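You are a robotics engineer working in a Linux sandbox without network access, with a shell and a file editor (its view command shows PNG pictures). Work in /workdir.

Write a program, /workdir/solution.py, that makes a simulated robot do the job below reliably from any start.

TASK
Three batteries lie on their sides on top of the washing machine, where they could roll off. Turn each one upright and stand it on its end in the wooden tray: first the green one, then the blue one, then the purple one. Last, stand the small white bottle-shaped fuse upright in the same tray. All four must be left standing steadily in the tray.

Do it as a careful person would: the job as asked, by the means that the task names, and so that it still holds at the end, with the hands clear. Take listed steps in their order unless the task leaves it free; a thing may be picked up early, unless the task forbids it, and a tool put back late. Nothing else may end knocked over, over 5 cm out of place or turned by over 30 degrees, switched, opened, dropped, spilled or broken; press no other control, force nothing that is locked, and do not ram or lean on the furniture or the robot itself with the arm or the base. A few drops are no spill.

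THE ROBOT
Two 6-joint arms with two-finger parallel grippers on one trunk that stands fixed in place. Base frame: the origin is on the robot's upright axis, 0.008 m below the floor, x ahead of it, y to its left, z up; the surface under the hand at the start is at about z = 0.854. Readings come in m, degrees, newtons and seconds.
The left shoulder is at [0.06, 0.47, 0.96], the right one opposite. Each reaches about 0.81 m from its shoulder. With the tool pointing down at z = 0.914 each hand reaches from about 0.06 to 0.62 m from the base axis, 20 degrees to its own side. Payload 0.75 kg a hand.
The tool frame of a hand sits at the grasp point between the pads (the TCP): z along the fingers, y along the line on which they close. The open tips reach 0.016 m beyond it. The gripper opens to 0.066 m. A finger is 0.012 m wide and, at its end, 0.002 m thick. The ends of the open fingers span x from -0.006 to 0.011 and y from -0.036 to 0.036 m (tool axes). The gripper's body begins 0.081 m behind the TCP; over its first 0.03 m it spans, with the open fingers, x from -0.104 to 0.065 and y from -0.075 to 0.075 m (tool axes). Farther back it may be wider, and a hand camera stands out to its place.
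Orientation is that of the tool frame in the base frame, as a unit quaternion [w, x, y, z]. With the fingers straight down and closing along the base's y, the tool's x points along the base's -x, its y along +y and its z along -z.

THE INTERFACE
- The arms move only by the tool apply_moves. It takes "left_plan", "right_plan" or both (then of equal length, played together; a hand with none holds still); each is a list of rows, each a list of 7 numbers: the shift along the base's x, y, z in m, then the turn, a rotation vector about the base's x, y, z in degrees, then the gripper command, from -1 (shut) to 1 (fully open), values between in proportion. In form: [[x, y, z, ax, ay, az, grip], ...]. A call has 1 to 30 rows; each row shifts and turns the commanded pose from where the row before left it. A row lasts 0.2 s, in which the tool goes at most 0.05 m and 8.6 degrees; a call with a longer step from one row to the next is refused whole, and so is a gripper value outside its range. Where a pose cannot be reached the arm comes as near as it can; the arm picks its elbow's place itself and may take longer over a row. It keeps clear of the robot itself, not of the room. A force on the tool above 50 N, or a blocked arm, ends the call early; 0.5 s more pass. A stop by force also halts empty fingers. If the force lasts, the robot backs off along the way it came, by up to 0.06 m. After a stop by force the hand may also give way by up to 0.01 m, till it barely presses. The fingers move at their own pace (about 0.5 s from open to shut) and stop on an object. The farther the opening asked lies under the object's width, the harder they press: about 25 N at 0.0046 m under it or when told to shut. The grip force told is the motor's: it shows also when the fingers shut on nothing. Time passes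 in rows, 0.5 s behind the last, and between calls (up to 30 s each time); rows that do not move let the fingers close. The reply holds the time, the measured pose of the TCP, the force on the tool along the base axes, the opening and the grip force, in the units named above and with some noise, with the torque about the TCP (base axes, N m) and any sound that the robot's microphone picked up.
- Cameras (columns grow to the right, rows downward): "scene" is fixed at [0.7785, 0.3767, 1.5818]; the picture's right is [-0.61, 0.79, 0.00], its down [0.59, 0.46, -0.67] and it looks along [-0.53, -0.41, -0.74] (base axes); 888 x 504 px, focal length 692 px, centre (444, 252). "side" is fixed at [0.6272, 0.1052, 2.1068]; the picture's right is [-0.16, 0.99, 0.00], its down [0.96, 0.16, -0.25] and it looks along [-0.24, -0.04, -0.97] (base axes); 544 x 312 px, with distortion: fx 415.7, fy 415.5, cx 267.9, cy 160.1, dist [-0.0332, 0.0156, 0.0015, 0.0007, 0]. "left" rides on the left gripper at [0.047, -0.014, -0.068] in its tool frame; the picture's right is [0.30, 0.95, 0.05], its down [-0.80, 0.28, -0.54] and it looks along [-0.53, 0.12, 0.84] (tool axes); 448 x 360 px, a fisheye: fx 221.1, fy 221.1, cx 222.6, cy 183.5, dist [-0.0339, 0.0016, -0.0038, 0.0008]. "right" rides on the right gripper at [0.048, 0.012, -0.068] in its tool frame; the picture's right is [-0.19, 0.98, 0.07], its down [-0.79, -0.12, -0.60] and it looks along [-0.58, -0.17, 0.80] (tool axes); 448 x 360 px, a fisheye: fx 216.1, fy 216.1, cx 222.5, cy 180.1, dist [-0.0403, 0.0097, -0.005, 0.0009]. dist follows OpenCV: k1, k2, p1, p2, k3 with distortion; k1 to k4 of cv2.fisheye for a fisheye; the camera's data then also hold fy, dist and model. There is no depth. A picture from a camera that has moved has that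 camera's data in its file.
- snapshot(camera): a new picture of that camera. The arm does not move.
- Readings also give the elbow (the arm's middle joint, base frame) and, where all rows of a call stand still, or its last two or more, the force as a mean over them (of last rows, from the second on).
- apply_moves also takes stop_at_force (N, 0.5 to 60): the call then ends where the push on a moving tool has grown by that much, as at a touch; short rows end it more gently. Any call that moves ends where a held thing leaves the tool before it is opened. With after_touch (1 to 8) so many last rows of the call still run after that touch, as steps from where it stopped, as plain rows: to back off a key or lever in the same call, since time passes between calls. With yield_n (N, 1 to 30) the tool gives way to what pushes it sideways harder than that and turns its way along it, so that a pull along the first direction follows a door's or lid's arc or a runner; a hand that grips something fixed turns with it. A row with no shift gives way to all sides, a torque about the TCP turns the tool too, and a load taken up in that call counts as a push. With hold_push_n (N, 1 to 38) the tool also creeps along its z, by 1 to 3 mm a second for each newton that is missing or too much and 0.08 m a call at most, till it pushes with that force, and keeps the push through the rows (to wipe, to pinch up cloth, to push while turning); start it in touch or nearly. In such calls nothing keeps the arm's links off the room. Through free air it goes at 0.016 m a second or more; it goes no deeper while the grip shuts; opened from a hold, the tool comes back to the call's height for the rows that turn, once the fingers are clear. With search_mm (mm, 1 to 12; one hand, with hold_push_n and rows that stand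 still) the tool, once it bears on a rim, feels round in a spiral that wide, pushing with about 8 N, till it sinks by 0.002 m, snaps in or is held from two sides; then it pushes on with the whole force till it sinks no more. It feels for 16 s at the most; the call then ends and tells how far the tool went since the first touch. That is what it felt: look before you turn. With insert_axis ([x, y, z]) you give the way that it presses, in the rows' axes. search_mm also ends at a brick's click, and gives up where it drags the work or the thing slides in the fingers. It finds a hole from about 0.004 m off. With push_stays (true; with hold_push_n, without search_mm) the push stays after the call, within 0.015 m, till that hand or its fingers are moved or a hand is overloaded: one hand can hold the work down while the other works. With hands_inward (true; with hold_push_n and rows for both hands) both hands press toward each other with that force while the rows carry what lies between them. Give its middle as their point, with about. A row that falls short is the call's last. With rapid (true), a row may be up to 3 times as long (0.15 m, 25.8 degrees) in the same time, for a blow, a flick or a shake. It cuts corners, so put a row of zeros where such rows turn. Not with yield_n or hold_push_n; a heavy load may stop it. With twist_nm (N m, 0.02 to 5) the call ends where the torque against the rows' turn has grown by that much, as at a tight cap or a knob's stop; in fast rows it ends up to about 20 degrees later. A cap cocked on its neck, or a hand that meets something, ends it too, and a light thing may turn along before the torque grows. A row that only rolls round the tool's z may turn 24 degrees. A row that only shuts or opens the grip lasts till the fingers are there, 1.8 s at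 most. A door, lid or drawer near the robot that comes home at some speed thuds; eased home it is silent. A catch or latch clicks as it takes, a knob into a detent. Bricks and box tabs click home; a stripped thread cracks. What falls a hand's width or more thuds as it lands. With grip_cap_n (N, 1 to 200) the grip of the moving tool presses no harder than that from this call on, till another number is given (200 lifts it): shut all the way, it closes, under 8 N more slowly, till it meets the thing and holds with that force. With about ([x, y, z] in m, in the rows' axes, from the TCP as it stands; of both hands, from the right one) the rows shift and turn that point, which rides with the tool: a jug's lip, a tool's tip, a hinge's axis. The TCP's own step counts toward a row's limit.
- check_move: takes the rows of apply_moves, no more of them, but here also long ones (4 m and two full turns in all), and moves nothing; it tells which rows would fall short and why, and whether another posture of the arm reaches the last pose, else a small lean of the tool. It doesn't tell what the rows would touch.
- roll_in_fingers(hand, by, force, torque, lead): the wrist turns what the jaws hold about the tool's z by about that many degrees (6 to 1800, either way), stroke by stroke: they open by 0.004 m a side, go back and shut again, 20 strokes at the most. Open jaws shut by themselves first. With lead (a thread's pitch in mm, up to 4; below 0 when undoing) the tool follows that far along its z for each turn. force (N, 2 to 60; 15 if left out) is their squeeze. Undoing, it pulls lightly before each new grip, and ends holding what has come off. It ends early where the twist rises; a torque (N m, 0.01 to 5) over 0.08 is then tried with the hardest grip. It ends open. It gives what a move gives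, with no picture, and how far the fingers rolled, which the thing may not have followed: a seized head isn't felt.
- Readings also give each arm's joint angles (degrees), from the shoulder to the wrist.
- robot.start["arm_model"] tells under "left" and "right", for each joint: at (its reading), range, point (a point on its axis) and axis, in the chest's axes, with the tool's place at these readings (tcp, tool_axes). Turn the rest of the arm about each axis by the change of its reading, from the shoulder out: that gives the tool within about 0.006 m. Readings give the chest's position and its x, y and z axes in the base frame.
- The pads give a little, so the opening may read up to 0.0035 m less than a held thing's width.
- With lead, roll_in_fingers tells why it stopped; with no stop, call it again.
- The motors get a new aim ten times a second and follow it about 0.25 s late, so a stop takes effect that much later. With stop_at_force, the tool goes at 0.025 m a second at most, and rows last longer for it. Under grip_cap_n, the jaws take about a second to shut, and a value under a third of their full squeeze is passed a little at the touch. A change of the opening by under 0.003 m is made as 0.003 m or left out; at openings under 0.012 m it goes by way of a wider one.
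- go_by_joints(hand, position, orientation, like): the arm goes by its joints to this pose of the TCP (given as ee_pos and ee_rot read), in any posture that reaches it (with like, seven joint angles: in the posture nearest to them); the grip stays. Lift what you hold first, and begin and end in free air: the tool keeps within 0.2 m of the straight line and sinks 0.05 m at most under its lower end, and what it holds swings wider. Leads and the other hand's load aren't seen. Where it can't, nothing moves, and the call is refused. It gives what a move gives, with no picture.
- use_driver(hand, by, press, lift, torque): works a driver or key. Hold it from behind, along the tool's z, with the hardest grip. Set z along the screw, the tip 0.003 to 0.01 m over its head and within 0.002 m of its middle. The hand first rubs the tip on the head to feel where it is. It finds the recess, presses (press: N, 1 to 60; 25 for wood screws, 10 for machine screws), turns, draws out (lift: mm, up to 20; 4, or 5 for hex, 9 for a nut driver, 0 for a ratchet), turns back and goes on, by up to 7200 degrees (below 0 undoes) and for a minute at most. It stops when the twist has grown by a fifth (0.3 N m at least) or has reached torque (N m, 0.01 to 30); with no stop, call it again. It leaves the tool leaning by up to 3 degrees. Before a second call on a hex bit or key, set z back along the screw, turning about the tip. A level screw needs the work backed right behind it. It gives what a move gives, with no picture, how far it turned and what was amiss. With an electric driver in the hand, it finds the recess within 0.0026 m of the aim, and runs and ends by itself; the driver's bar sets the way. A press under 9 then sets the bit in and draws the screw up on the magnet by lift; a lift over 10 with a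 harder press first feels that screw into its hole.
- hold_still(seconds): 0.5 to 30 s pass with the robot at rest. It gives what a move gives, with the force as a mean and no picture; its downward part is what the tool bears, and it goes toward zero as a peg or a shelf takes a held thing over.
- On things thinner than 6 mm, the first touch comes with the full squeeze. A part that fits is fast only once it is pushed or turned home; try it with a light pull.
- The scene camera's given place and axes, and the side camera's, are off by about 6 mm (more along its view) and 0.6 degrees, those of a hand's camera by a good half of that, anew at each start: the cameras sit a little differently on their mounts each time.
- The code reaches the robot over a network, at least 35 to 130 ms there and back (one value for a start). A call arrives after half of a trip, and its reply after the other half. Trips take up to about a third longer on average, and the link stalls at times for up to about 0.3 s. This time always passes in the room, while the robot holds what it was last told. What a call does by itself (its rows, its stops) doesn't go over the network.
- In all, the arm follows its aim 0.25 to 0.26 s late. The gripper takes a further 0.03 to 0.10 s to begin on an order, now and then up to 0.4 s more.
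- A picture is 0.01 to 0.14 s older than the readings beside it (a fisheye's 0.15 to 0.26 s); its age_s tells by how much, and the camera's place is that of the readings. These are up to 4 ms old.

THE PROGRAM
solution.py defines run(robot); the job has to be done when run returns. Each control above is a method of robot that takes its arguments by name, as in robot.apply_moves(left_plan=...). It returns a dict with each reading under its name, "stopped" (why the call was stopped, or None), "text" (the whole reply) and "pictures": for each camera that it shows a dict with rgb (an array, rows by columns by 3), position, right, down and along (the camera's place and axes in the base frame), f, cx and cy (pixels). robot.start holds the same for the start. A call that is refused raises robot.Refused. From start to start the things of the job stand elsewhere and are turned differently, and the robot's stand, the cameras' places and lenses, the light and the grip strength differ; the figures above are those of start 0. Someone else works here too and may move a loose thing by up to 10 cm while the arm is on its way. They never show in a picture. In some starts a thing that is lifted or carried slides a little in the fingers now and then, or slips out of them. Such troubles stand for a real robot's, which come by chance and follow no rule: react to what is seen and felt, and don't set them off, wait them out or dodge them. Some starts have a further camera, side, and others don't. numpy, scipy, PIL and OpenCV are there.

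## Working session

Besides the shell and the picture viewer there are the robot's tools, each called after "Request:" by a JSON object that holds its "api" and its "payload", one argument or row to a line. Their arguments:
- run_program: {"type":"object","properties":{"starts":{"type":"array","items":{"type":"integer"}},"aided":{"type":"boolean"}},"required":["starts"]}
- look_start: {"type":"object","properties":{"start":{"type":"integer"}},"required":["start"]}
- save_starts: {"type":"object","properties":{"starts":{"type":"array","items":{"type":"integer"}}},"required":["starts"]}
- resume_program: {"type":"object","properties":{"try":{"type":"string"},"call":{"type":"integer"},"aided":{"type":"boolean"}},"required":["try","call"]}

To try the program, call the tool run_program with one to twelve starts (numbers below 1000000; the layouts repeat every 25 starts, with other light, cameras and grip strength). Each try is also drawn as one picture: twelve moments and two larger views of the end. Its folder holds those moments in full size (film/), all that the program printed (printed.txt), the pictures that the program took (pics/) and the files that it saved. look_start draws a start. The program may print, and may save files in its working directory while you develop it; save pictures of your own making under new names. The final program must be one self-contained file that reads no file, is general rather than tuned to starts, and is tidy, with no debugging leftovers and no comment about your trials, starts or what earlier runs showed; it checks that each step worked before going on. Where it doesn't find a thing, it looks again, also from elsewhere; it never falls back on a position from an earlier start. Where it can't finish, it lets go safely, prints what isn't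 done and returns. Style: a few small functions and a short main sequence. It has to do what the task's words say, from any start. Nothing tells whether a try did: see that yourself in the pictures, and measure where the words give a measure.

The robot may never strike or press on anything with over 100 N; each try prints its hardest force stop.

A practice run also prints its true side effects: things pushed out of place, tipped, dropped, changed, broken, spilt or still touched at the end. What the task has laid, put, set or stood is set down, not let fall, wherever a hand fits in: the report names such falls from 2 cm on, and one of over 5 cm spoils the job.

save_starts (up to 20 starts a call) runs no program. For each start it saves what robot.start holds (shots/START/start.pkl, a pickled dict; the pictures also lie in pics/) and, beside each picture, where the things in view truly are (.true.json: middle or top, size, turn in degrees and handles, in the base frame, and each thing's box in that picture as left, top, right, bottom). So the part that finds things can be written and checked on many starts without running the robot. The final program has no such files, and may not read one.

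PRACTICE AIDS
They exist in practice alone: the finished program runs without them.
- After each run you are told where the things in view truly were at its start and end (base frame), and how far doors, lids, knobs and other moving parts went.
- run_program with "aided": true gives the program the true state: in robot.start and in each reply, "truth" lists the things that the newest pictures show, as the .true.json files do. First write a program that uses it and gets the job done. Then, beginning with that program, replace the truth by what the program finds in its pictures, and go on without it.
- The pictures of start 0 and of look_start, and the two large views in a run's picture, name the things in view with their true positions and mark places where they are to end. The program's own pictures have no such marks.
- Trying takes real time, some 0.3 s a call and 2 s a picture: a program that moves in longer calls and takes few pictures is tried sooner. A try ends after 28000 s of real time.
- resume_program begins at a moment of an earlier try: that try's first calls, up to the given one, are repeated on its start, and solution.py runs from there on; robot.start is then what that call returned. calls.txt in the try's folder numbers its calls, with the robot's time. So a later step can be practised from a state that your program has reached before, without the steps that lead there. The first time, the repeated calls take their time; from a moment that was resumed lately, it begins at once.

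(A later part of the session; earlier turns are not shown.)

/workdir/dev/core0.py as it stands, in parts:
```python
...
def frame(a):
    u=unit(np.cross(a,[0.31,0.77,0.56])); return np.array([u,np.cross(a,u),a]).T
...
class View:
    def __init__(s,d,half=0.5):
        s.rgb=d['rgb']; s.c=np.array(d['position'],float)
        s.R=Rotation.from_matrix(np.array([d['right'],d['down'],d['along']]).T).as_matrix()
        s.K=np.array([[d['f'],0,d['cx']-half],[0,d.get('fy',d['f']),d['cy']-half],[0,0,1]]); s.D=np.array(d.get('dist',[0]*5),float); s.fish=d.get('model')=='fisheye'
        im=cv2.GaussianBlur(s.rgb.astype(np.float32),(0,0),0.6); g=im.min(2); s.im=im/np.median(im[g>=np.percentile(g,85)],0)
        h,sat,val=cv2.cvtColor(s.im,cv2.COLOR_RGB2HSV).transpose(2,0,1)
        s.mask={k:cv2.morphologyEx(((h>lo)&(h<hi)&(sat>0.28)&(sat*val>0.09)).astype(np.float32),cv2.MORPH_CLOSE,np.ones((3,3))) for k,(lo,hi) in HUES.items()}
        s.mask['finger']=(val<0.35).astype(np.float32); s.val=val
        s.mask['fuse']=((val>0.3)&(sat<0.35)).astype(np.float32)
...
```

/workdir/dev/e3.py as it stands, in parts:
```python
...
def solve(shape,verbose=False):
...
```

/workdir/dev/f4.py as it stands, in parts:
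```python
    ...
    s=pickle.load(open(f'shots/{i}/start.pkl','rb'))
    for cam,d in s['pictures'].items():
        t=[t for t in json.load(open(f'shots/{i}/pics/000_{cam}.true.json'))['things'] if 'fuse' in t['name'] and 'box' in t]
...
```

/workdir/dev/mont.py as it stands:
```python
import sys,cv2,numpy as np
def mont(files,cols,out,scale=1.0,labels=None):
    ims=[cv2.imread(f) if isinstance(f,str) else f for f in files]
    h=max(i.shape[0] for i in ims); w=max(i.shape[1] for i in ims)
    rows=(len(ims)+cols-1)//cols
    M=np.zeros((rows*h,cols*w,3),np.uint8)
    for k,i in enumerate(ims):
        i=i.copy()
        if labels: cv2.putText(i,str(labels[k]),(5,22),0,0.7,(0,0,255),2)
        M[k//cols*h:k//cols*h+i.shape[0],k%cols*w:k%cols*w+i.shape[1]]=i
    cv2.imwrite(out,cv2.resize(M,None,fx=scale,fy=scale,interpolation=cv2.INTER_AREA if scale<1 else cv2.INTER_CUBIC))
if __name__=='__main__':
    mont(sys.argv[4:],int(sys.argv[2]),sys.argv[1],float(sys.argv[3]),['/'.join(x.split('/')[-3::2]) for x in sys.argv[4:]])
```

View /workdir/pics/a.png

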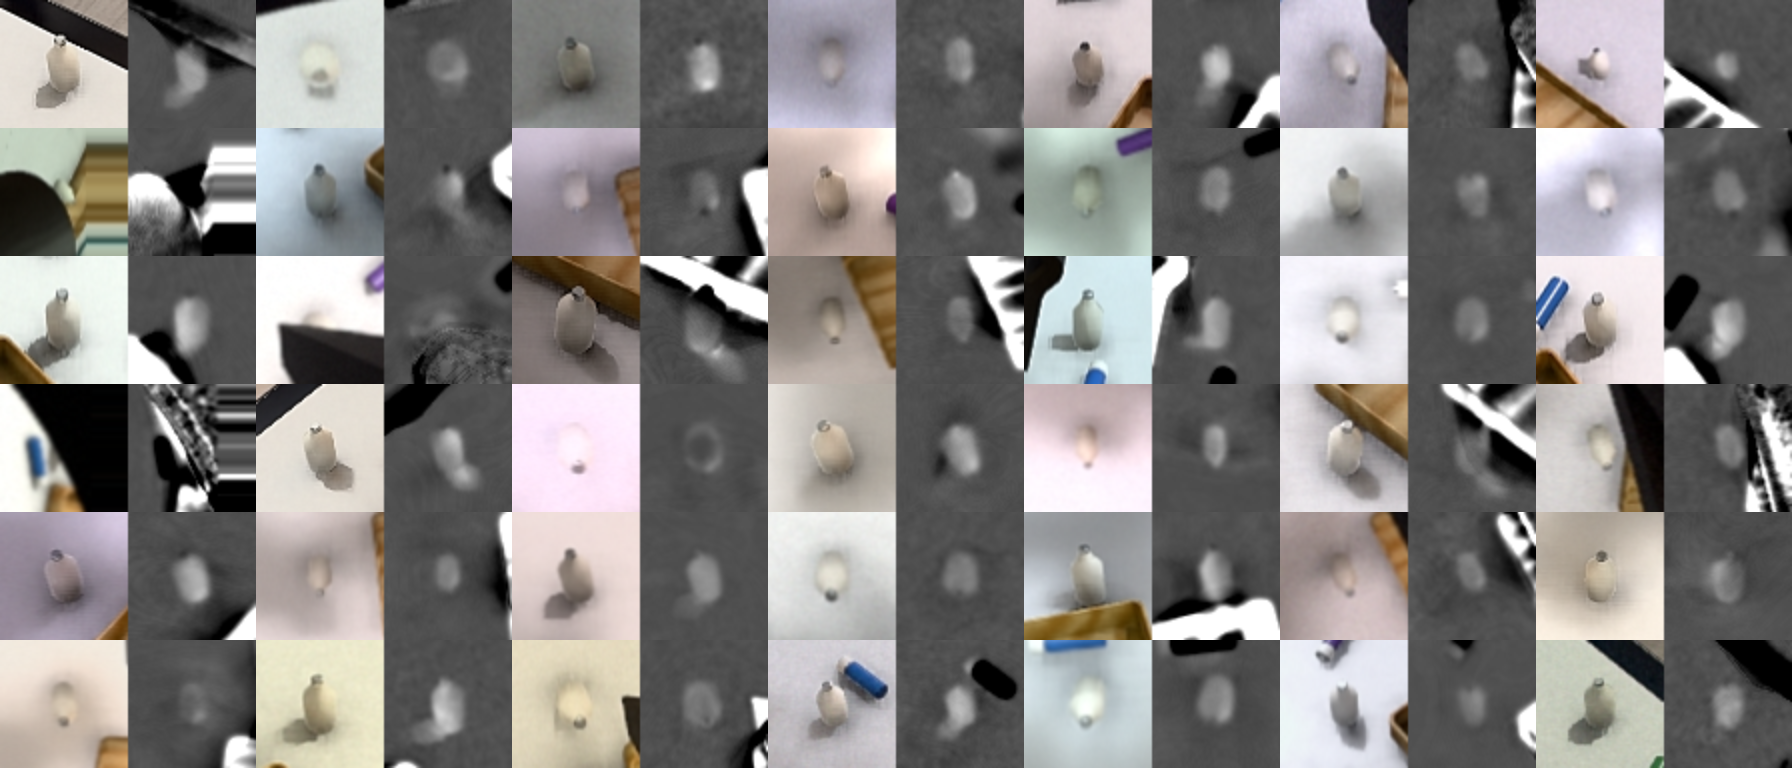

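```bash
cd /workdir; mkdir -p src; cat > src/1_base.py <<'E'
"""Stand three batteries and a bottle fuse upright in the wooden tray.

A lying thing is gripped with the hand leaning over its head, so that a quarter turn of the hand
brings it upright. Where no arm can grip it like that, it is first laid down in a better place.
The errors of joints and cameras are estimated on the way, from outlines in the pictures.

Lengths are in mm, angles in degrees, and poses are 4x4 matrices.
"""
from collections import namedtuple
from itertools import product

import cv2
import numpy as np
from numpy.linalg import inv, norm
from scipy import ndimage
from scipy.spatial.distance import cdist
from scipy.spatial.transform import Rotation

CELLS = ("green", "blue", "purple")
ORDER = (*CELLS, "fuse")
HUES = {"green": (85, 165), "blue": (192, 245), "purple": (252, 315), "tray": (15, 55)}
WORK_AREA = np.array([[250, -450], [880, 450]])
NOMINAL_TOP = 850
TRAY_HALF, TRAY_RIM, TRAY_FLOOR = np.array([95, 65]), 24.5, 3.7

SIDE = {"left": -1, "right": 1}
UPPER_ARM, FOREARM, HAND, UPPER_ARM_BEND = 305.9, 300, 199.7, 11.3
FRICTION_BAND = np.array([0.1, 1.05, 0.25, 0.1, 0.15, 0.05])
FULL_GAP = 66
GRIP_POINT = np.array([1, 0, 11])

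JOINT_ERROR = np.array([1.5, 1, 1.5, 4, 2.5, 3])
JOINT_PLAY = np.array([0.06, 0.08, 0.1, 0.25, 0.25, 0.25])
MOUNT_ERROR = np.array([6, 6, 9, 0.6, 0.6, 0.6])
FREE_ON_TOP = np.array([4, 4, 0.05, 0.05, 0.05, 5])
FREE_IN_HAND = np.array([2, 0.4, 2, 1, 5, 1])


class Setback(Exception):
    """A step did not work out."""


# Geometry

def unit(v):
    return v / (norm(v, axis=-1, keepdims=True) + 1e-12)


def pose(shift=(0, 0, 0), turn=(0, 0, 0)):
    matrix = np.eye(4)
    matrix[:3, :3] = cv2.Rodrigues(np.radians(turn))[0]
    matrix[:3, 3] = shift
    return matrix


def apply(matrix, points):
    return points @ matrix[:3, :3].T + matrix[:3, 3]


def nudged(matrix, shift=(0, 0, 0), turn=(0, 0, 0)):
    """The pose shifted, and turned about its own origin, in its parent's axes."""
    return pose(matrix[:3, 3] + shift, turn) @ pose(-matrix[:3, 3]) @ matrix


def raised(matrix, height):
    return pose((0, 0, height)) @ matrix


def difference(start, end):
    """The shift and turn that nudge start onto end."""
    turn = Rotation.from_matrix(end[:3, :3] @ start[:3, :3].T).as_rotvec(degrees=True)
    return end[:3, 3] - start[:3, 3], turn


def angle(x, y):
    return np.degrees(np.arctan2(y, x))


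def grid(*axes):
    return np.stack(np.meshgrid(*axes, indexing="ij"), axis=-1).astype(float)


def is_upright(place):
    return place[2, 2] > 0.9


def hand_pose(point, heading, tilt):
    """Tool pose that grips at point, the fingers tilted from straight down toward heading."""
    return pose(point, (0, 0, heading)) @ pose(turn=(0, 180 - tilt, 0)) @ pose(-GRIP_POINT)


def shoulder(hand):
    return np.array([60, -470 * SIDE[hand], 960])


def forward(hand, q):
    side = SIDE[hand]
    arm = pose(shoulder(hand), (0, 0, side * q[0])) @ pose(turn=(0, q[1] + UPPER_ARM_BEND, 0))
    arm = arm @ pose((0, 0, UPPER_ARM), (0, q[2] - 90 - UPPER_ARM_BEND, 0))
    arm = arm @ pose((FOREARM, 0, 0), (side * q[3], 0, 0)) @ pose(turn=(0, q[4] + 90, 0))
    return arm @ pose((0, 0, HAND), (0, 0, side * q[5]))


def inverse(hand, tool):
    """Joint angles for a tool pose; beyond its reach the arm comes out straight."""
    wrist = tool[:3, 3] - HAND * tool[:3, 2] - shoulder(hand)
    cosine = (wrist @ wrist - UPPER_ARM ** 2 - FOREARM ** 2) / (2 * UPPER_ARM * FOREARM)
    bend = np.arccos(min(cosine, 1))
    waist = angle(*wrist[:2])
    rise = angle(norm(wrist[:2]), wrist[2])
    rise += angle(UPPER_ARM + FOREARM * np.cos(bend), FOREARM * np.sin(bend))
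    rest = pose(turn=(0, rise - np.degrees(bend), 0)) @ pose(turn=(0, 0, -waist)) @ tool
    return np.array([
        SIDE[hand] * waist, 90 - rise - UPPER_ARM_BEND, np.degrees(bend) + UPPER_ARM_BEND,
        SIDE[hand] * angle(-rest[2, 2], rest[1, 2]), angle(rest[0, 2], norm(rest[1:3, 2])),
        SIDE[hand] * angle(-rest[0, 0], rest[0, 1])])


# Shapes. A thing's z runs from its foot to its head; a battery's hull is its coloured sleeve.

Shape = namedtuple("Shape", "hull radius foot head grips")
RING = 32


def turned_body(*profile):
    turn = np.linspace(0, 2 * np.pi, RING, endpoint=False)
    return np.array([[r * np.cos(t), r * np.sin(t), z] for z, r in profile for t in turn])


def tray_hull():
    corners = turned_body((0, 6.5), (TRAY_RIM, 7))
    corners[:, :2] += np.where(corners[:, :2] < 0, -1, 1) * (TRAY_HALF - 7)
    return corners


def finger(gap, side, lengths):
    """Corners of a finger's cross sections at these distances from its tip, in the tool frame."""
    return np.array([[x, side * (gap / 2 + y), 16.8 - length] for length in lengths
                     for x in (-2.6 - 0.351 * length, 7.45 + 0.192 * length)
                     for y in (0.2 + 0.095 * length, 1.2 + 0.464 * length)])


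CELL = Shape(turned_body((-19, 6.7), (-18.4, 7.15), (19, 7.15)), 7.15, -19, 30.3, (15, 10))
FUSE = Shape(turned_body((-15, 9.6), (-12, 11), (13, 11), (26.5, 4)), 11, -15, 27, (8,))
SHAPES = {"tray": Shape(tray_hull(), 65, 0, TRAY_RIM, ()), "fuse": FUSE,
          **dict.fromkeys(CELLS, CELL)}


E
cat > src/2_view.py <<'E'
# Pictures

def sample(image, pixels, outside=0):
    flat = pixels.reshape(-1, pixels.shape[-2], 2).astype(np.float32)
    values = cv2.remap(image, flat, None, cv2.INTER_LINEAR, borderValue=outside)
    return values.reshape(pixels.shape[:-1] + image.shape[2:])


def morph(mask, operation, size):
    kernel = cv2.getStructuringElement(cv2.MORPH_ELLIPSE, (size, size))
    return cv2.morphologyEx(mask.astype(np.uint8), operation, kernel).astype(np.float32)


class View:
    """A picture with its lens, and maps of how much each pixel looks like each thing."""

    def __init__(self, camera, picture):
        self.camera, self.focal = camera, picture["f"]
        self.fisheye = picture.get("model") == "fisheye"
        self.distortion = np.array(picture.get("dist", [0] * 5), float)
        self.lens = np.array([[self.focal, 0, picture["cx"] - 0.5],
                              [0, picture.get("fy", self.focal), picture["cy"] - 0.5], [0, 0, 1]])
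        rgb = cv2.GaussianBlur(picture["rgb"].astype(np.float32), (0, 0), 0.6) + 1
        paleness = rgb.min(axis=2)
        self.rgb = rgb / np.median(rgb[paleness >= np.percentile(paleness, 80)], axis=0)
        hue, saturation, value = cv2.split(cv2.cvtColor(self.rgb, cv2.COLOR_RGB2HSV))
        vivid = (saturation > 0.28) & (saturation * value > 0.09)
        self.shade = np.log(self.rgb.mean(axis=2))
        self.hidden = morph((value < 0.27) & ~vivid, cv2.MORPH_OPEN, 5)
        self.like = {name: morph(vivid & (low < hue) & (hue < high), cv2.MORPH_CLOSE, 5)
                     for name, (low, high) in HUES.items()}
        self.like["finger"] = np.float32(value < 0.35)
        self.like["vivid"] = morph(vivid, cv2.MORPH_DILATE, 5)
        self.like["plain"] = np.float32((value > 0.3) & ~vivid)
        self.like["fuse"] = self.creaminess()

    def creaminess(self):
        """Pale pixels that are yellower than the top around them, or that lie amid wood."""
        plain = morph(self.like["plain"], cv2.MORPH_ERODE, 5)

        def around(image, weight, size):
            return (cv2.GaussianBlur(image * weight, (0, 0), size)
                    / (cv2.GaussianBlur(weight, (0, 0), size) + 1e-6))

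        yellow = around(np.log(self.rgb[..., 0] / self.rgb[..., 2]), plain, 1)
        usual = plain * (abs(yellow - around(yellow, plain, 25)) < 0.03)
        cream = np.clip((yellow - around(yellow, usual, 20) - 0.01) / 0.05, 0, 1) * plain
        amid_wood = morph(self.like["tray"], cv2.MORPH_CLOSE, 31) * self.like["plain"]
        return np.maximum(cream, amid_wood)

    def pixels(self, points):
        """Where points of the camera's frame appear."""
        off_axis = norm(points[..., :2], axis=-1, keepdims=True)
        radius = np.minimum(np.arctan2(off_axis, points[..., 2:]), 1.5)
        terms = self.distortion[::-1] if self.fisheye else self.distortion[[4, 1, 0]]
        radius = radius if self.fisheye else np.tan(radius)
        flat = unit(points[..., :2]) * radius * np.polyval([*terms, 1], radius ** 2)
        return flat * np.diag(self.lens)[:2] + self.lens[:2, 2]

    def rays(self, pixels):
        undistort = cv2.fisheye.undistortPoints if self.fisheye else cv2.undistortPoints
        flat = undistort(pixels[:, None].astype(float), self.lens, self.distortion)[:, 0]
        return unit(np.c_[flat, np.ones(len(flat))])

    def shows(self, pixels):
        return sample(self.hidden, pixels, outside=1) < 0.1

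    def hide(self, hull):
        corners = self.pixels(self.outline("finger", hull)[0] @ hull).astype(np.int32)
        cv2.fillPoly(self.hidden, [corners], 1)
        cv2.polylines(self.hidden, [corners], True, 1, 3)

    def outline(self, name, hull):
        """Weights that mix a hull's corners into points on its outline, and the normals there."""
        axis = unit(hull[-RING:].mean(axis=0) - hull[:RING].mean(axis=0))
        depth = -axis if name == "tray" else unit(hull.mean(axis=0))
        across = unit(np.cross(depth, [0.31, 0.77, 0.56]))
        flat = np.c_[hull @ across, hull @ np.cross(depth, across)] / (hull @ depth)[:, None]
        loop = cv2.convexHull(np.float32(flat), returnPoints=False)[:, 0]
        loop = np.r_[loop, loop[0]]
        run = np.r_[0, np.cumsum(norm(np.diff(hull[loop], axis=0), axis=1))]
        stops = np.linspace(0, run[-1], 160 if name == "tray" else 48, endpoint=False)
        share, edge = np.modf(np.interp(stops, run, np.arange(len(loop))))
        ends = np.array([loop[edge.astype(int)], loop[edge.astype(int) + 1]])
        along = hull[ends[1]] - hull[ends[0]]
        if name in CELLS and hull[-1] @ axis < 0:
            # Seen from its head, a sleeve ends at the near half of its rim: the cap hides the rest.
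            rim = ends.min(axis=0) >= len(hull) - RING
            ends[:, rim] = len(hull) - RING + (ends[:, rim] + RING // 2) % RING
        first, second = np.eye(len(hull))[ends]
        mix = first + share[:, None] * (second - first)
        tangent = unit(self.pixels(mix @ hull + 0.1 * unit(along)) - self.pixels(mix @ hull))
        return mix, np.c_[tangent[:, 1], -tangent[:, 0]]

    def edges(self, name, pixels, normals, reach):
        """How far out along each normal the thing's edge lies; NaN where there is none in reach."""
        steps = np.arange(-reach.max() - 6, reach.max() + 6, 0.5)
        lines = pixels[:, None] + steps[:, None] * normals[:, None]
        contrast = norm(np.gradient(sample(self.rgb, lines), axis=1), axis=2)
        like = sample(self.like[name], lines)
        drop = ndimage.correlate1d(like, np.sign(np.arange(7, -8, -1)) / 7, axis=1)
        if name == "fuse":
            pale_inside = np.roll(sample(self.like["plain"], lines), 5, axis=1)
            drop = pale_inside * (0.3 * drop + contrast / (contrast + 0.008))
        remoteness = abs(steps) / reach[:, None]
        rows = np.arange(len(pixels))
        rough = np.argmax(np.where(remoteness <= 1, drop - 0.2 * remoteness, -1), axis=1)
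        sharp = np.argmax(contrast * (abs(steps - steps[rough, None]) <= 1.5), axis=1)
        weight = (contrast - contrast[rows, sharp, None] / 2).clip(1e-9)
        offset = np.average(np.broadcast_to(steps, weight.shape), axis=1,
                            weights=weight * (abs(steps - steps[sharp, None]) <= 1.5))
        found = (drop[rows, rough] > 0.55) & self.shows(lines[rows, sharp + 7])
        return np.where(found, offset, np.nan)

    def match(self, name, hull, shifts):
        """How well the picture shows the thing, from 0 to about 1, at each shift of its hull."""
        mix, normals = self.outline(name, hull)
        centre = hull.mean(axis=0)
        scale = self.focal / norm(centre)
        moves = (self.pixels(centre + shifts) - self.pixels(centre))[:, None]
        pixels = self.pixels(mix @ hull) + moves
        margin = normals * max(1.5, scale * (12 if name == "tray" else 3.5))
        drop = sample(self.like[name], pixels - margin) - sample(self.like[name], pixels + margin)
        if name == "fuse":
            tip = self.pixels(hull[-RING:].mean(axis=0)) + moves
            halo = np.median(sample(self.shade, tip + 1.8 * margin), axis=1, keepdims=True)
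            step = sample(self.rgb, pixels - normals) - sample(self.rgb, pixels + normals)
            drop = 0.7 * drop + drop.mean(axis=1, keepdims=True).clip(0, 0.3) * (
                np.tanh(norm(step, axis=2) / 0.15) + np.tanh((halo - sample(self.shade, tip)) * 4))
        return np.mean(drop * self.shows(pixels - margin), axis=1).clip(0)


class Belief:
    """Jointly Gaussian corrections, kept in named blocks."""

    def __init__(self):
        self.mean, self.cov, self.blocks = np.zeros(0), np.zeros((0, 0)), {}

    def __getitem__(self, key):
        return self.mean[self.blocks[key]]

    def fade(self, key, spread, keep=0):
        """Draw a block toward zero with this spread, keeping a share of what is known of it."""
        if key not in self.blocks:
            self.blocks[key] = len(self.mean) + np.arange(len(spread))
            self.mean = np.pad(self.mean, (0, len(spread)))
            self.cov = np.pad(self.cov, (0, len(spread)))
        index = self.blocks[key]
        self.mean[index] *= keep
        self.cov[index] *= keep
        self.cov[:, index] *= keep
        self.cov[index, index] += (1 - keep ** 2) * np.square(spread)

    def slopes(self, function, index):
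        base, columns = function(), []
        for i in index:
            self.mean[i] += 0.01
            columns.append((function() - base) / 0.01)
            self.mean[i] -= 0.01
        return np.array(columns).T

    def fit(self, view, name, hull, keys, need):
        """Pull hull() onto the picture's edges. Keep the result if that share of the outline fits.

        Returns whether it did, or None where too little of the outline is in view.
        """
        keys = [*keys, (view.camera, "bloom")]
        index = np.concatenate([self.blocks[key] for key in dict.fromkeys(keys)])
        before, cov = self.mean.copy(), self.cov[np.ix_(index, index)]
        for shrink in (1, 0.6, 0.3, 0.12, 0.04, 0):
            mix, normals = view.outline(name, hull())
            points = mix @ hull()

            def predicted():
                return view.pixels(mix @ hull()) + normals * (self[keys[-1]] - 0.3) * (name != "finger")

            slopes = self.slopes(lambda: np.sum(predicted() * normals, axis=1), index)
            noise = np.hypot(0.7, 0.3 * view.focal / norm(points, axis=1))
            doubt = shrink * np.sqrt(np.sum(slopes @ cov * slopes, axis=1)).clip(0, 18)
            offset = view.edges(name, predicted(), normals, np.minimum(3 * (noise + doubt), 60))
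            found = np.isfinite(offset)
            miss = np.nan_to_num(offset)
            wanted = miss + slopes @ (self.mean - before)[index]
            for _ in range(4):
                weight = found / (1 + (miss / (noise + doubt)) ** 2) / (2 * noise + doubt / 2) ** 2
                firmness = inv(cov) + slopes.T * weight @ slopes
                change = np.linalg.solve(firmness, slopes.T * weight @ wanted)
                miss = wanted - slopes @ change
            self.mean[index] = before[index] + change
        shown = found | view.shows(predicted() + 4 * normals) & view.shows(predicted() - 4 * normals)
        good = found & (abs(miss) < 2 * noise)
        self.mean = before
        DEBUG('fit', locals())
        if shown.sum() < 14:
            return None
        if good.sum() < need * shown.sum():
            return False
        gain = self.cov[:, index] @ inv(cov)
        self.mean += gain @ change
        self.cov += gain @ (inv(firmness) - cov) @ gain.T
        return True


E
cat > src/3_world.py <<'E'
class World:
    """Where the hands, the cameras and the things are believed to be."""

    def __init__(self, start):
        self.belief, self.reading = Belief(), start
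        self.mounts, self.places, self.holder, self.heads = {}, {}, {}, {}
        self.clutter, self.bare_spots = np.zeros((0, 4)), []
        self.belief.fade("top", [10])
        for name in SHAPES:
            self.belief.fade((name, "size"), [1])
        for hand in SIDE:
            self.belief.fade((hand, "offset"), JOINT_ERROR)
            self.belief.fade((hand, "play"), JOINT_PLAY)
        for camera, picture in start["pictures"].items():
            axes = Rotation.from_matrix(np.c_[picture["right"], picture["down"], picture["along"]])
            mount = pose(1000 * np.array(picture["position"]), axes.as_rotvec(degrees=True))
            self.mounts[camera] = inv(self.read_tool(camera)) @ mount if camera in SIDE else mount
            self.belief.fade((camera, "mount"), MOUNT_ERROR * (0.55 if camera in SIDE else 1))
            self.belief.fade((camera, "bloom"), [0.25])

    @property
    def top(self):
        return NOMINAL_TOP + self.belief["top"][0]

    def gap(self, hand):
        return 1000 * self.reading[f"{hand}_finger_gap"]

    def joints(self, hand):
        return np.delete(self.reading[f"{hand}_joint angles"], 2)

    def joint_errors(self, hand):
        return self.belief[hand, "offset"] + self.belief[hand, "play"]

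    def read_tool(self, hand):
        turn = Rotation.from_quat(np.roll(self.reading[f"{hand}_ee_rot"], -1))
        return pose(1000 * np.array(self.reading[f"{hand}_ee_pos"]), turn.as_rotvec(degrees=True))

    def tool(self, hand):
        q = self.joints(hand)
        error = inv(forward(hand, q)) @ forward(hand, q + self.joint_errors(hand))
        return self.read_tool(hand) @ error

    def eye(self, camera):
        mount = self.mounts[camera] @ pose(*self.belief[camera, "mount"].reshape(2, 3))
        return self.tool(camera) @ mount if camera in SIDE else mount

    def support(self, name):
        return self.tool(self.holder[name]) if name in self.holder else pose((0, 0, self.top))

    def place(self, name):
        return self.support(name) @ nudged(self.places[name], *self.belief[name].reshape(2, 3))

    def shape(self, name):
        scale = 1 + self.belief[name, "size"][0] / 100
        return Shape(*(np.multiply(part, scale) for part in SHAPES[name]))

    def load(self, hand):
        return next((name for name, holder in self.holder.items() if holder == hand), None)

    def in_tray(self, xy, margin=0):
        local = apply(inv(self.place("tray")), np.array([*xy, self.top]))
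        return bool(np.all(abs(local[:2]) < TRAY_HALF + margin))

    def is_done(self, name):
        if name not in self.places or name in self.holder:
            return False
        return is_upright(self.place(name)) and self.in_tray(self.place(name)[:2, 3], -10)

    def resting(self, name, xy, heading, upright):
        """The pose of a thing that stands or lies at xy."""
        shape = self.shape(name)
        ground = self.top + TRAY_FLOOR * (name != "tray" and self.in_tray(xy))
        height = -shape.foot if upright else shape.radius
        return pose((*xy, ground + height), (0, 0, heading)) @ pose(turn=(0, 0 if upright else 90, 0))

    def take_reading(self, hand, reading):
        before, self.reading = self.joints(hand), reading
        keep = np.exp(-norm(self.joints(hand) - before) / 60)
        self.belief.fade((hand, "play"), JOINT_PLAY, keep)

    def put(self, name, place, hand=None, doubt=1):
        """Start over with a rough pose for a thing, at rest or in a hand."""
        self.holder.pop(name, None)
        if hand:
            self.holder[name] = hand
        self.places[name] = inv(self.support(name)) @ place
        self.belief.fade(name, doubt * (FREE_IN_HAND if hand else FREE_ON_TOP))

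    def view(self, camera, picture):
        """Take in a picture. The fingers in it tell how a hand's camera sits on its bracket."""
        view = View(camera, picture)
        self.belief.fade((camera, "bloom"), [0.25], keep=0.7)
        if camera in SIDE:
            def hull(side, length):
                corners = finger(self.gap(camera), side, (0, length))
                return apply(inv(self.eye(camera)) @ self.tool(camera), corners)

            for side in (-1, 1) if self.gap(camera) > FULL_GAP - 1 else ():
                self.belief.fit(view, "finger", lambda: hull(side, 37), [(camera, "mount")], 0.5)
            for side in (-1, 1):
                view.hide(hull(side, 70))
        return view

    def track(self, view, name, need=0.55):
        """Refine a thing's pose, and with it the camera's and the arm's, by its outline."""
        def hull():
            return apply(inv(self.eye(view.camera)) @ self.place(name), self.shape(name).hull)

        hands = [hand for hand in SIDE if hand in (view.camera, self.holder.get(name))]
        keys = ["top", name, (name, "size"), (view.camera, "mount")]
        return self.belief.fit(view, name, hull, keys + list(product(hands, ("offset", "play"))), need)

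    def guesses(self, view, name):
        """Poses that might explain the patches of a thing's colour in a picture."""
        shape, eye = SHAPES[name], self.eye(view.camera)
        area = np.prod(np.sort(np.ptp(shape.hull, axis=0))[1:])
        patches = np.uint8(view.like[name] > 0.5)
        for contour in cv2.findContours(patches, cv2.RETR_LIST, cv2.CHAIN_APPROX_NONE)[0]:
            rays = view.rays(contour[:, 0]) @ eye[:3, :3].T
            if len(rays) < 8 or rays[:, 2].max() > -0.05:
                continue
            for upright in (True,) if name == "tray" else (True, False):
                height = np.ptp(shape.hull[:, 2]) / 2 if upright else shape.radius
                distances = (self.top + height - eye[2, 3]) / rays[:, 2:]
                xy, sides, heading = cv2.minAreaRect(np.float32(eye[:2, 3] + distances * rays[:, :2]))
                seen = (cv2.contourArea(contour) + len(rays) / 2) * (distances.mean() / view.focal) ** 2
                if 0.2 < seen / area < 2.5 and np.all((WORK_AREA[0] < xy) & (xy < WORK_AREA[1])):
                    heading += 90 * (sides[1] > sides[0])
                    for flip in (0, 180) if name == "fuse" and not upright else (0,):
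                        yield self.resting(name, xy, heading + flip, upright)

    def search(self, views, name):
        """The pose of a thing that the pictures agree on best, or None."""
        steps = np.arange(-12, 13, 2)
        shifts = grid(steps, steps, [0]).reshape(-1, 3)
        eyes = [inv(self.eye(view.camera)) for view in views]
        guesses = [guess for view in views for guess in self.guesses(view, name)]
        best, best_score = None, 0.4 + 0.1 * len(views)
        for guess in guesses + ([self.place(name)] if name in self.places else []):
            scores = sum(view.match(name, apply(eye @ guess, SHAPES[name].hull), shifts @ eye[:3, :3].T)
                         for view, eye in zip(views, eyes))
            DEBUG('guess', locals())
            if scores.max() > best_score:
                best, best_score = nudged(guess, shifts[scores.argmax()]), scores.max()
        return best

    def find(self, views, name):
        """Search for a thing anywhere in the pictures and refine its pose. Tells if it was found."""
        found = self.search(views, name)
        if found is None:
            return False
        self.put(name, found)
        for view in views:
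            self.track(view, name)
        return True


E
cat > dev/lib.py <<'E'
import sys,glob,pickle,json,types,os
import numpy as np, cv2
sys.path.insert(0,'/workdir/dev')
from mont import mont
np.set_printoptions(precision=2,suppress=True,linewidth=200,formatter={'float':lambda x:'%5.1f'%x})
src=''.join(open(f).read() for f in sorted(glob.glob('/workdir/src/[0-8]*.py')))
open('/tmp/sol.py','w').write(src+'\nHOOKS={}\ndef DEBUG(k,l):\n    if k in HOOKS: HOOKS[k](l)\n')
sys.path.insert(0,'/tmp')
import sol
from sol import *
def truth(i):
    tr=json.load(open(f'/workdir/shots/{i%25}/pics/000_scene.true.json'))['things']; o={}
    for nm,t in zip(CELLS,[t for t in tr if 'cell' in t['name']]):
        h=t['yaw']-90; a=np.array([np.cos(np.radians(h)),np.sin(np.radians(h))]); o[nm]=(np.array(t['centre'][:2])*1000-5.65*a,h)
    t=[t for t in tr if 'tray' in t['name'] and 'centre' in t][0]; o['tray']=(np.array(t['centre'][:2])*1000,t['yaw']+90); o['top']=t['foot_top_z'][0]*1000
    t=[t for t in tr if 'fuse' in t['name']][0]; o['fuse']=(np.array(t['centre'][:2])*1000,0)
    return o
def start(i): return pickle.load(open(f'/workdir/shots/{i}/start.pkl','rb'))
def starts(): return sorted(int(x) for x in os.listdir('/workdir/shots'))
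E
cat > dev/t1.py <<'E'
from lib import *
import time
for i in (map(int,sys.argv[1:]) if sys.argv[1:] else starts()):
  for noside in (0,1):
    s=start(i); t=truth(i); t0=time.time()
    if noside!=i%2: continue
    if noside: s['pictures'].pop('side',None)
    w=World(s); views=[w.view(c,p) for c,p in sorted(s['pictures'].items(),key=lambda a:a[0] in SIDE)]
    out=f'{i:3d}'
    for n in ('tray',*ORDER):
        G=[];F=[]
        HOOKS['guess']=lambda l:G.append((l['scores'].max(),l['guess'][:2,3]+l['shifts'][l['scores'].argmax()][:2],is_upright(l['guess'])))
        HOOKS['fit']=lambda l:F.append('-' if l['shown'].sum()<14 else str(min(9,int(10*l['good'].sum()/l['shown'].sum()))))
        ok=w.find(views,n)
        right=[norm(g[1]-t[n][0])<20 and g[2]==(n in('tray','fuse')) for g in G]
        a=max([g[0] for g,r in zip(G,right) if r],default=0); b=max([g[0] for g,r in zip(G,right) if not r],default=0)
        e=w.place(n)[:2,3]-t[n][0] if ok else np.full(2,99)
        if n=='tray': e0=e
        else: e=e-e0
        out+=f" |{n[0]} {a:.1f}/{b:.1f}{'!' if b>0.85*a else ' '}{norm(e):4.1f} {''.join(F):4s}"
    print(out,'top %.1f'%(w.top-t['top']),'%.0fs'%(time.time()-t0))
E
OMP_NUM_THREADS=1 python3 dev/t1.py
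```

```text
  0 |t 2.6/0.5  2.6 9999 |g 2.5/1.7  1.9 7768 |b 3.5/1.9  2.3 9989 |p 3.0/1.6  1.9 8398 |f 3.7/2.5  3.4 9988 top -1.5 1s
  1 |t 1.7/1.3  9.0 99-  |g 1.5/1.0  3.8 9-8  |b 1.3/0.9  2.9 898  |p 1.7/0.8  2.5 8-8  |f 1.7/1.1  2.4 887  top -1.7 1s
  2 |t 2.9/1.3  7.8 8999 |g 2.7/1.5  1.5 5798 |b 3.4/1.7  2.4 9995 |p 3.5/1.8  3.2 9996 |f 3.9/2.7  2.1 8757 top -5.2 1s
  3 |t 1.4/0.3 15.6 889  |g 2.1/0.8  2.2 999  |b 1.0/0.7  3.1 8-9  |p 1.6/0.7  1.7 8-9  |f 1.7/1.0  2.3 79-  top -1.0 1s
  4 |t 2.2/0.7  9.0 9999 |g 3.2/1.9  0.7 7887 |b 2.6/1.5  0.5 8878 |p 2.8/1.5  1.1 6888 |f 2.7/2.0  1.2 9786 top -2.2 1s
  5 |t 0.0/1.9!14.9 999  |g 2.5/1.3  2.4 987  |b 2.8/1.3  2.0 899  |p 1.7/0.6  3.0 89-  |f 1.9/1.3  2.4 98-  top -3.9 1s
  6 |t 2.4/0.6  1.9 9998 |g 1.9/1.8! 2.2 48-6 |b 2.9/1.4  2.2 9898 |p 2.6/1.7  2.9 7699 |f 3.7/2.0  1.4 9488 top -1.5 1s
  7 |t 1.6/0.4  2.8 999  |g 1.9/1.2  1.7 948  |b 2.6/1.2  2.4 898  |p 2.7/1.2  1.9 998  |f 2.2/1.4  1.3 8-8  top 0.4 1s
  8 |t 3.0/0.4  3.9 9999 |g 3.2/1.6  0.8 8969 |b 3.9/1.8  1.2 9999 |p 2.7/1.2  1.1 89-8 |f 3.1/1.9  1.0 978- top -3.1 1s
  9 |t 1.7/0.8  9.8 999  |g 2.1/1.2  1.7 787  |b 2.5/1.9  1.4 898  |p 2.1/0.9  3.5 868  |f 3.2/1.8  1.1 986  top 3.7 1s
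 10 |t 1.8/0.9  8.9 9799 |g 2.2/1.2  2.0 98-5 |b 3.4/1.3  0.7 8798 |p 2.4/1.2  2.3 97-8 |f 2.5/1.9  1.2 98-8 top -0.7 1s
 11 |t 1.9/1.6  5.3 999  |g 2.0/1.2  2.0 993  |b 2.0/1.2  0.7 9-5  |p 1.5/1.0  0.5 9-6  |f 1.8/1.3  1.3 97-  top -2.6 1s
 12 |t 3.0/0.8  9.6 9999 |g 2.5/1.3  0.8 5799 |b 3.4/1.6  2.5 7998 |p 3.0/1.7  1.5 8787 |f 2.6/1.4  1.0 889- top -2.6 1s
 13 |t 1.4/0.2  4.3 999  |g 1.2/1.1! 3.3 7-7  |b 1.9/1.0  2.4 8-9  |p 1.6/0.9  1.6 99-  |f 2.0/1.5  2.4 89-  top 1.7 1s
 14 |t 2.6/1.7  3.0 9999 |g 2.4/1.7  1.8 7799 |b 2.7/1.2  0.9 89-9 |p 2.1/1.5  1.1 88-6 |f 2.8/1.7  1.9 978- top 0.8 1s
 15 |t 1.7/0.0  5.2 999  |g 2.1/1.0  0.3 698  |b 2.7/1.2  0.4 898  |p 1.5/0.9  1.0 388  |f 3.1/1.8  0.6 886  top -1.9 1s
 16 |t 2.2/0.1  4.7 9999 |g 2.7/1.3  1.4 8778 |b 2.9/1.4  1.5 7998 |p 3.0/1.4  0.6 8759 |f 3.1/2.0  1.7 8989 top 1.1 1s
 17 |t 1.4/1.3!15.8 999  |g 2.2/1.2  4.5 897  |b 1.5/1.1  6.3 708  |p 1.6/0.6  3.8 9-7  |f 2.4/1.6  3.5 998  top 3.5 1s
 18 |t 2.6/0.5  3.5 9989 |g 3.3/1.6  0.7 8976 |b 2.7/1.3  0.5 99-7 |p 2.6/1.1  1.3 798- |f 2.6/1.6  1.5 9778 top 2.5 1s
 19 |t 1.6/0.1  6.6 999  |g 2.6/1.1  1.0 998  |b 2.5/1.2  2.6 898  |p 2.4/1.1  0.7 977  |f 2.9/1.7  2.0 957  top -1.8 1s
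 20 |t 2.3/0.3  2.2 9999 |g 3.1/2.0  1.3 9787 |b 3.1/1.9  1.0 7959 |p 2.9/2.1  0.4 7894 |f 3.4/2.0  1.2 9597 top 2.0 1s
 21 |t 1.8/0.6 10.8 999  |g 2.6/1.3  0.4 889  |b 2.5/1.5  0.1 879  |p 2.4/1.3  0.4 887  |f 2.7/1.7  2.0 887  top 1.6 1s
 22 |t 2.6/0.8  4.5 9997 |g 3.0/1.3  2.2 8998 |b 3.4/2.1  1.8 8769 |p 2.9/2.0  1.7 8397 |f 4.1/2.3  0.5 9487 top -2.0 1s
 23 |t 1.5/0.6 11.2 999  |g 1.2/1.1! 2.8 7-8  |b 2.1/0.9  0.7 778  |p 1.6/1.0  0.9 736  |f 3.0/2.2  4.6 996  top 8.6 1s
 24 |t 3.0/0.0  3.6 9999 |g 2.6/1.2  0.6 9897 |b 2.9/1.7  1.2 8979 |p 2.5/1.2  0.8 59-9 |f 2.8/1.5  2.1 9665 top -2.5 1s
 25 |t 1.3/1.2! 1.7 999  |g 2.1/1.2  1.0 868  |b 2.8/1.3  0.2 988  |p 2.4/1.3  0.5 798  |f 3.4/2.2  2.2 879  top 2.6 1s
 26 |t 2.8/0.0  1.9 9999 |g 2.4/1.3  2.4 8999 |b 3.0/1.4  1.1 97-8 |p 2.6/1.8  0.6 97-8 |f 3.3/2.0  1.5 9788 top -1.0 1s
 27 |t 2.1/0.6  4.4 999  |g 2.6/1.2  1.6 998  |b 2.4/1.6  2.5 795  |p 2.7/1.6  3.2 887  |f 3.0/1.8  2.6 889  top -1.9 1s
 28 |t 2.5/0.0  5.0 9999 |g 3.2/1.7  1.1 8999 |b 3.2/2.0  0.2 8899 |p 2.7/1.5  0.8 69-9 |f 3.0/1.7  1.2 886- top 0.5 1s
 29 |t 1.7/1.3  2.8 999  |g 2.5/1.2  0.8 787  |b 2.0/1.5  1.6 877  |p 2.5/0.8  2.2 887  |f 1.9/1.4  3.0 75-  top -2.2 1s
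 30 |t 2.6/1.0  3.1 9999 |g 2.7/1.9  0.8 7868 |b 3.6/1.9  0.2 8999 |p 3.1/1.6  1.2 8987 |f 3.6/1.7  2.1 8888 top 0.8 1s
 31 |t 0.0/1.6!18.8 999  |g 1.8/1.0  3.2 987  |b 2.7/1.5  3.7 898  |p 2.6/1.3  6.1 899  |f 2.8/1.5  2.4 978  top 2.2 1s
 32 |t 2.4/0.5  1.0 9999 |g 3.2/1.8  1.1 7978 |b 3.5/1.5  1.3 8897 |p 3.2/1.7  0.9 7897 |f 3.5/2.0  0.3 8698 top 1.1 1s
 33 |t 1.5/0.7  8.8 899  |g 2.3/1.0  1.5 869  |b 2.8/1.3  1.3 999  |p 2.1/1.2  1.4 598  |f 2.5/1.5  1.0 977  top -3.1 1s
 34 |t 2.8/1.0  8.1 9999 |g 1.9/1.3  2.6 8778 |b 2.7/1.8  3.2 7894 |p 2.7/1.5  3.5 8888 |f 3.4/2.5  2.6 8883 top 1.9 1s
 35 |t 1.3/0.9  6.5 999  |g 1.7/0.8  1.8 9-7  |b 2.5/0.8  1.0 887  |p 1.8/0.8  0.8 9-8  |f 2.6/1.8  0.4 978  top 1.2 1s
 36 |t 2.4/0.7  2.5 9999 |g 3.3/1.6  1.0 9999 |b 3.7/2.1  1.5 9996 |p 3.0/1.7  1.3 9896 |f 4.3/2.4  2.3 8867 top -2.8 1s
 37 |t 1.7/0.0  7.5 999  |g 1.9/0.9  2.6 899  |b 2.7/1.2  2.5 898  |p 2.5/1.3  0.7 885  |f 1.6/1.0  0.7 88-  top -1.3 1s
 38 |t 2.7/0.6  5.5 9999 |g 2.8/1.5  2.9 7795 |b 2.4/1.3  1.5 78-9 |p 3.1/1.5  3.5 8897 |f 3.4/1.8  2.2 7685 top 3.8 1s
 39 |t 1.7/0.4  7.0 999  |g 1.8/1.2  3.8 798  |b 1.7/0.7  2.3 8-8  |p 1.4/1.1  2.4 866  |f 1.4/1.4! 2.9 98-  top -1.5 1s
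```

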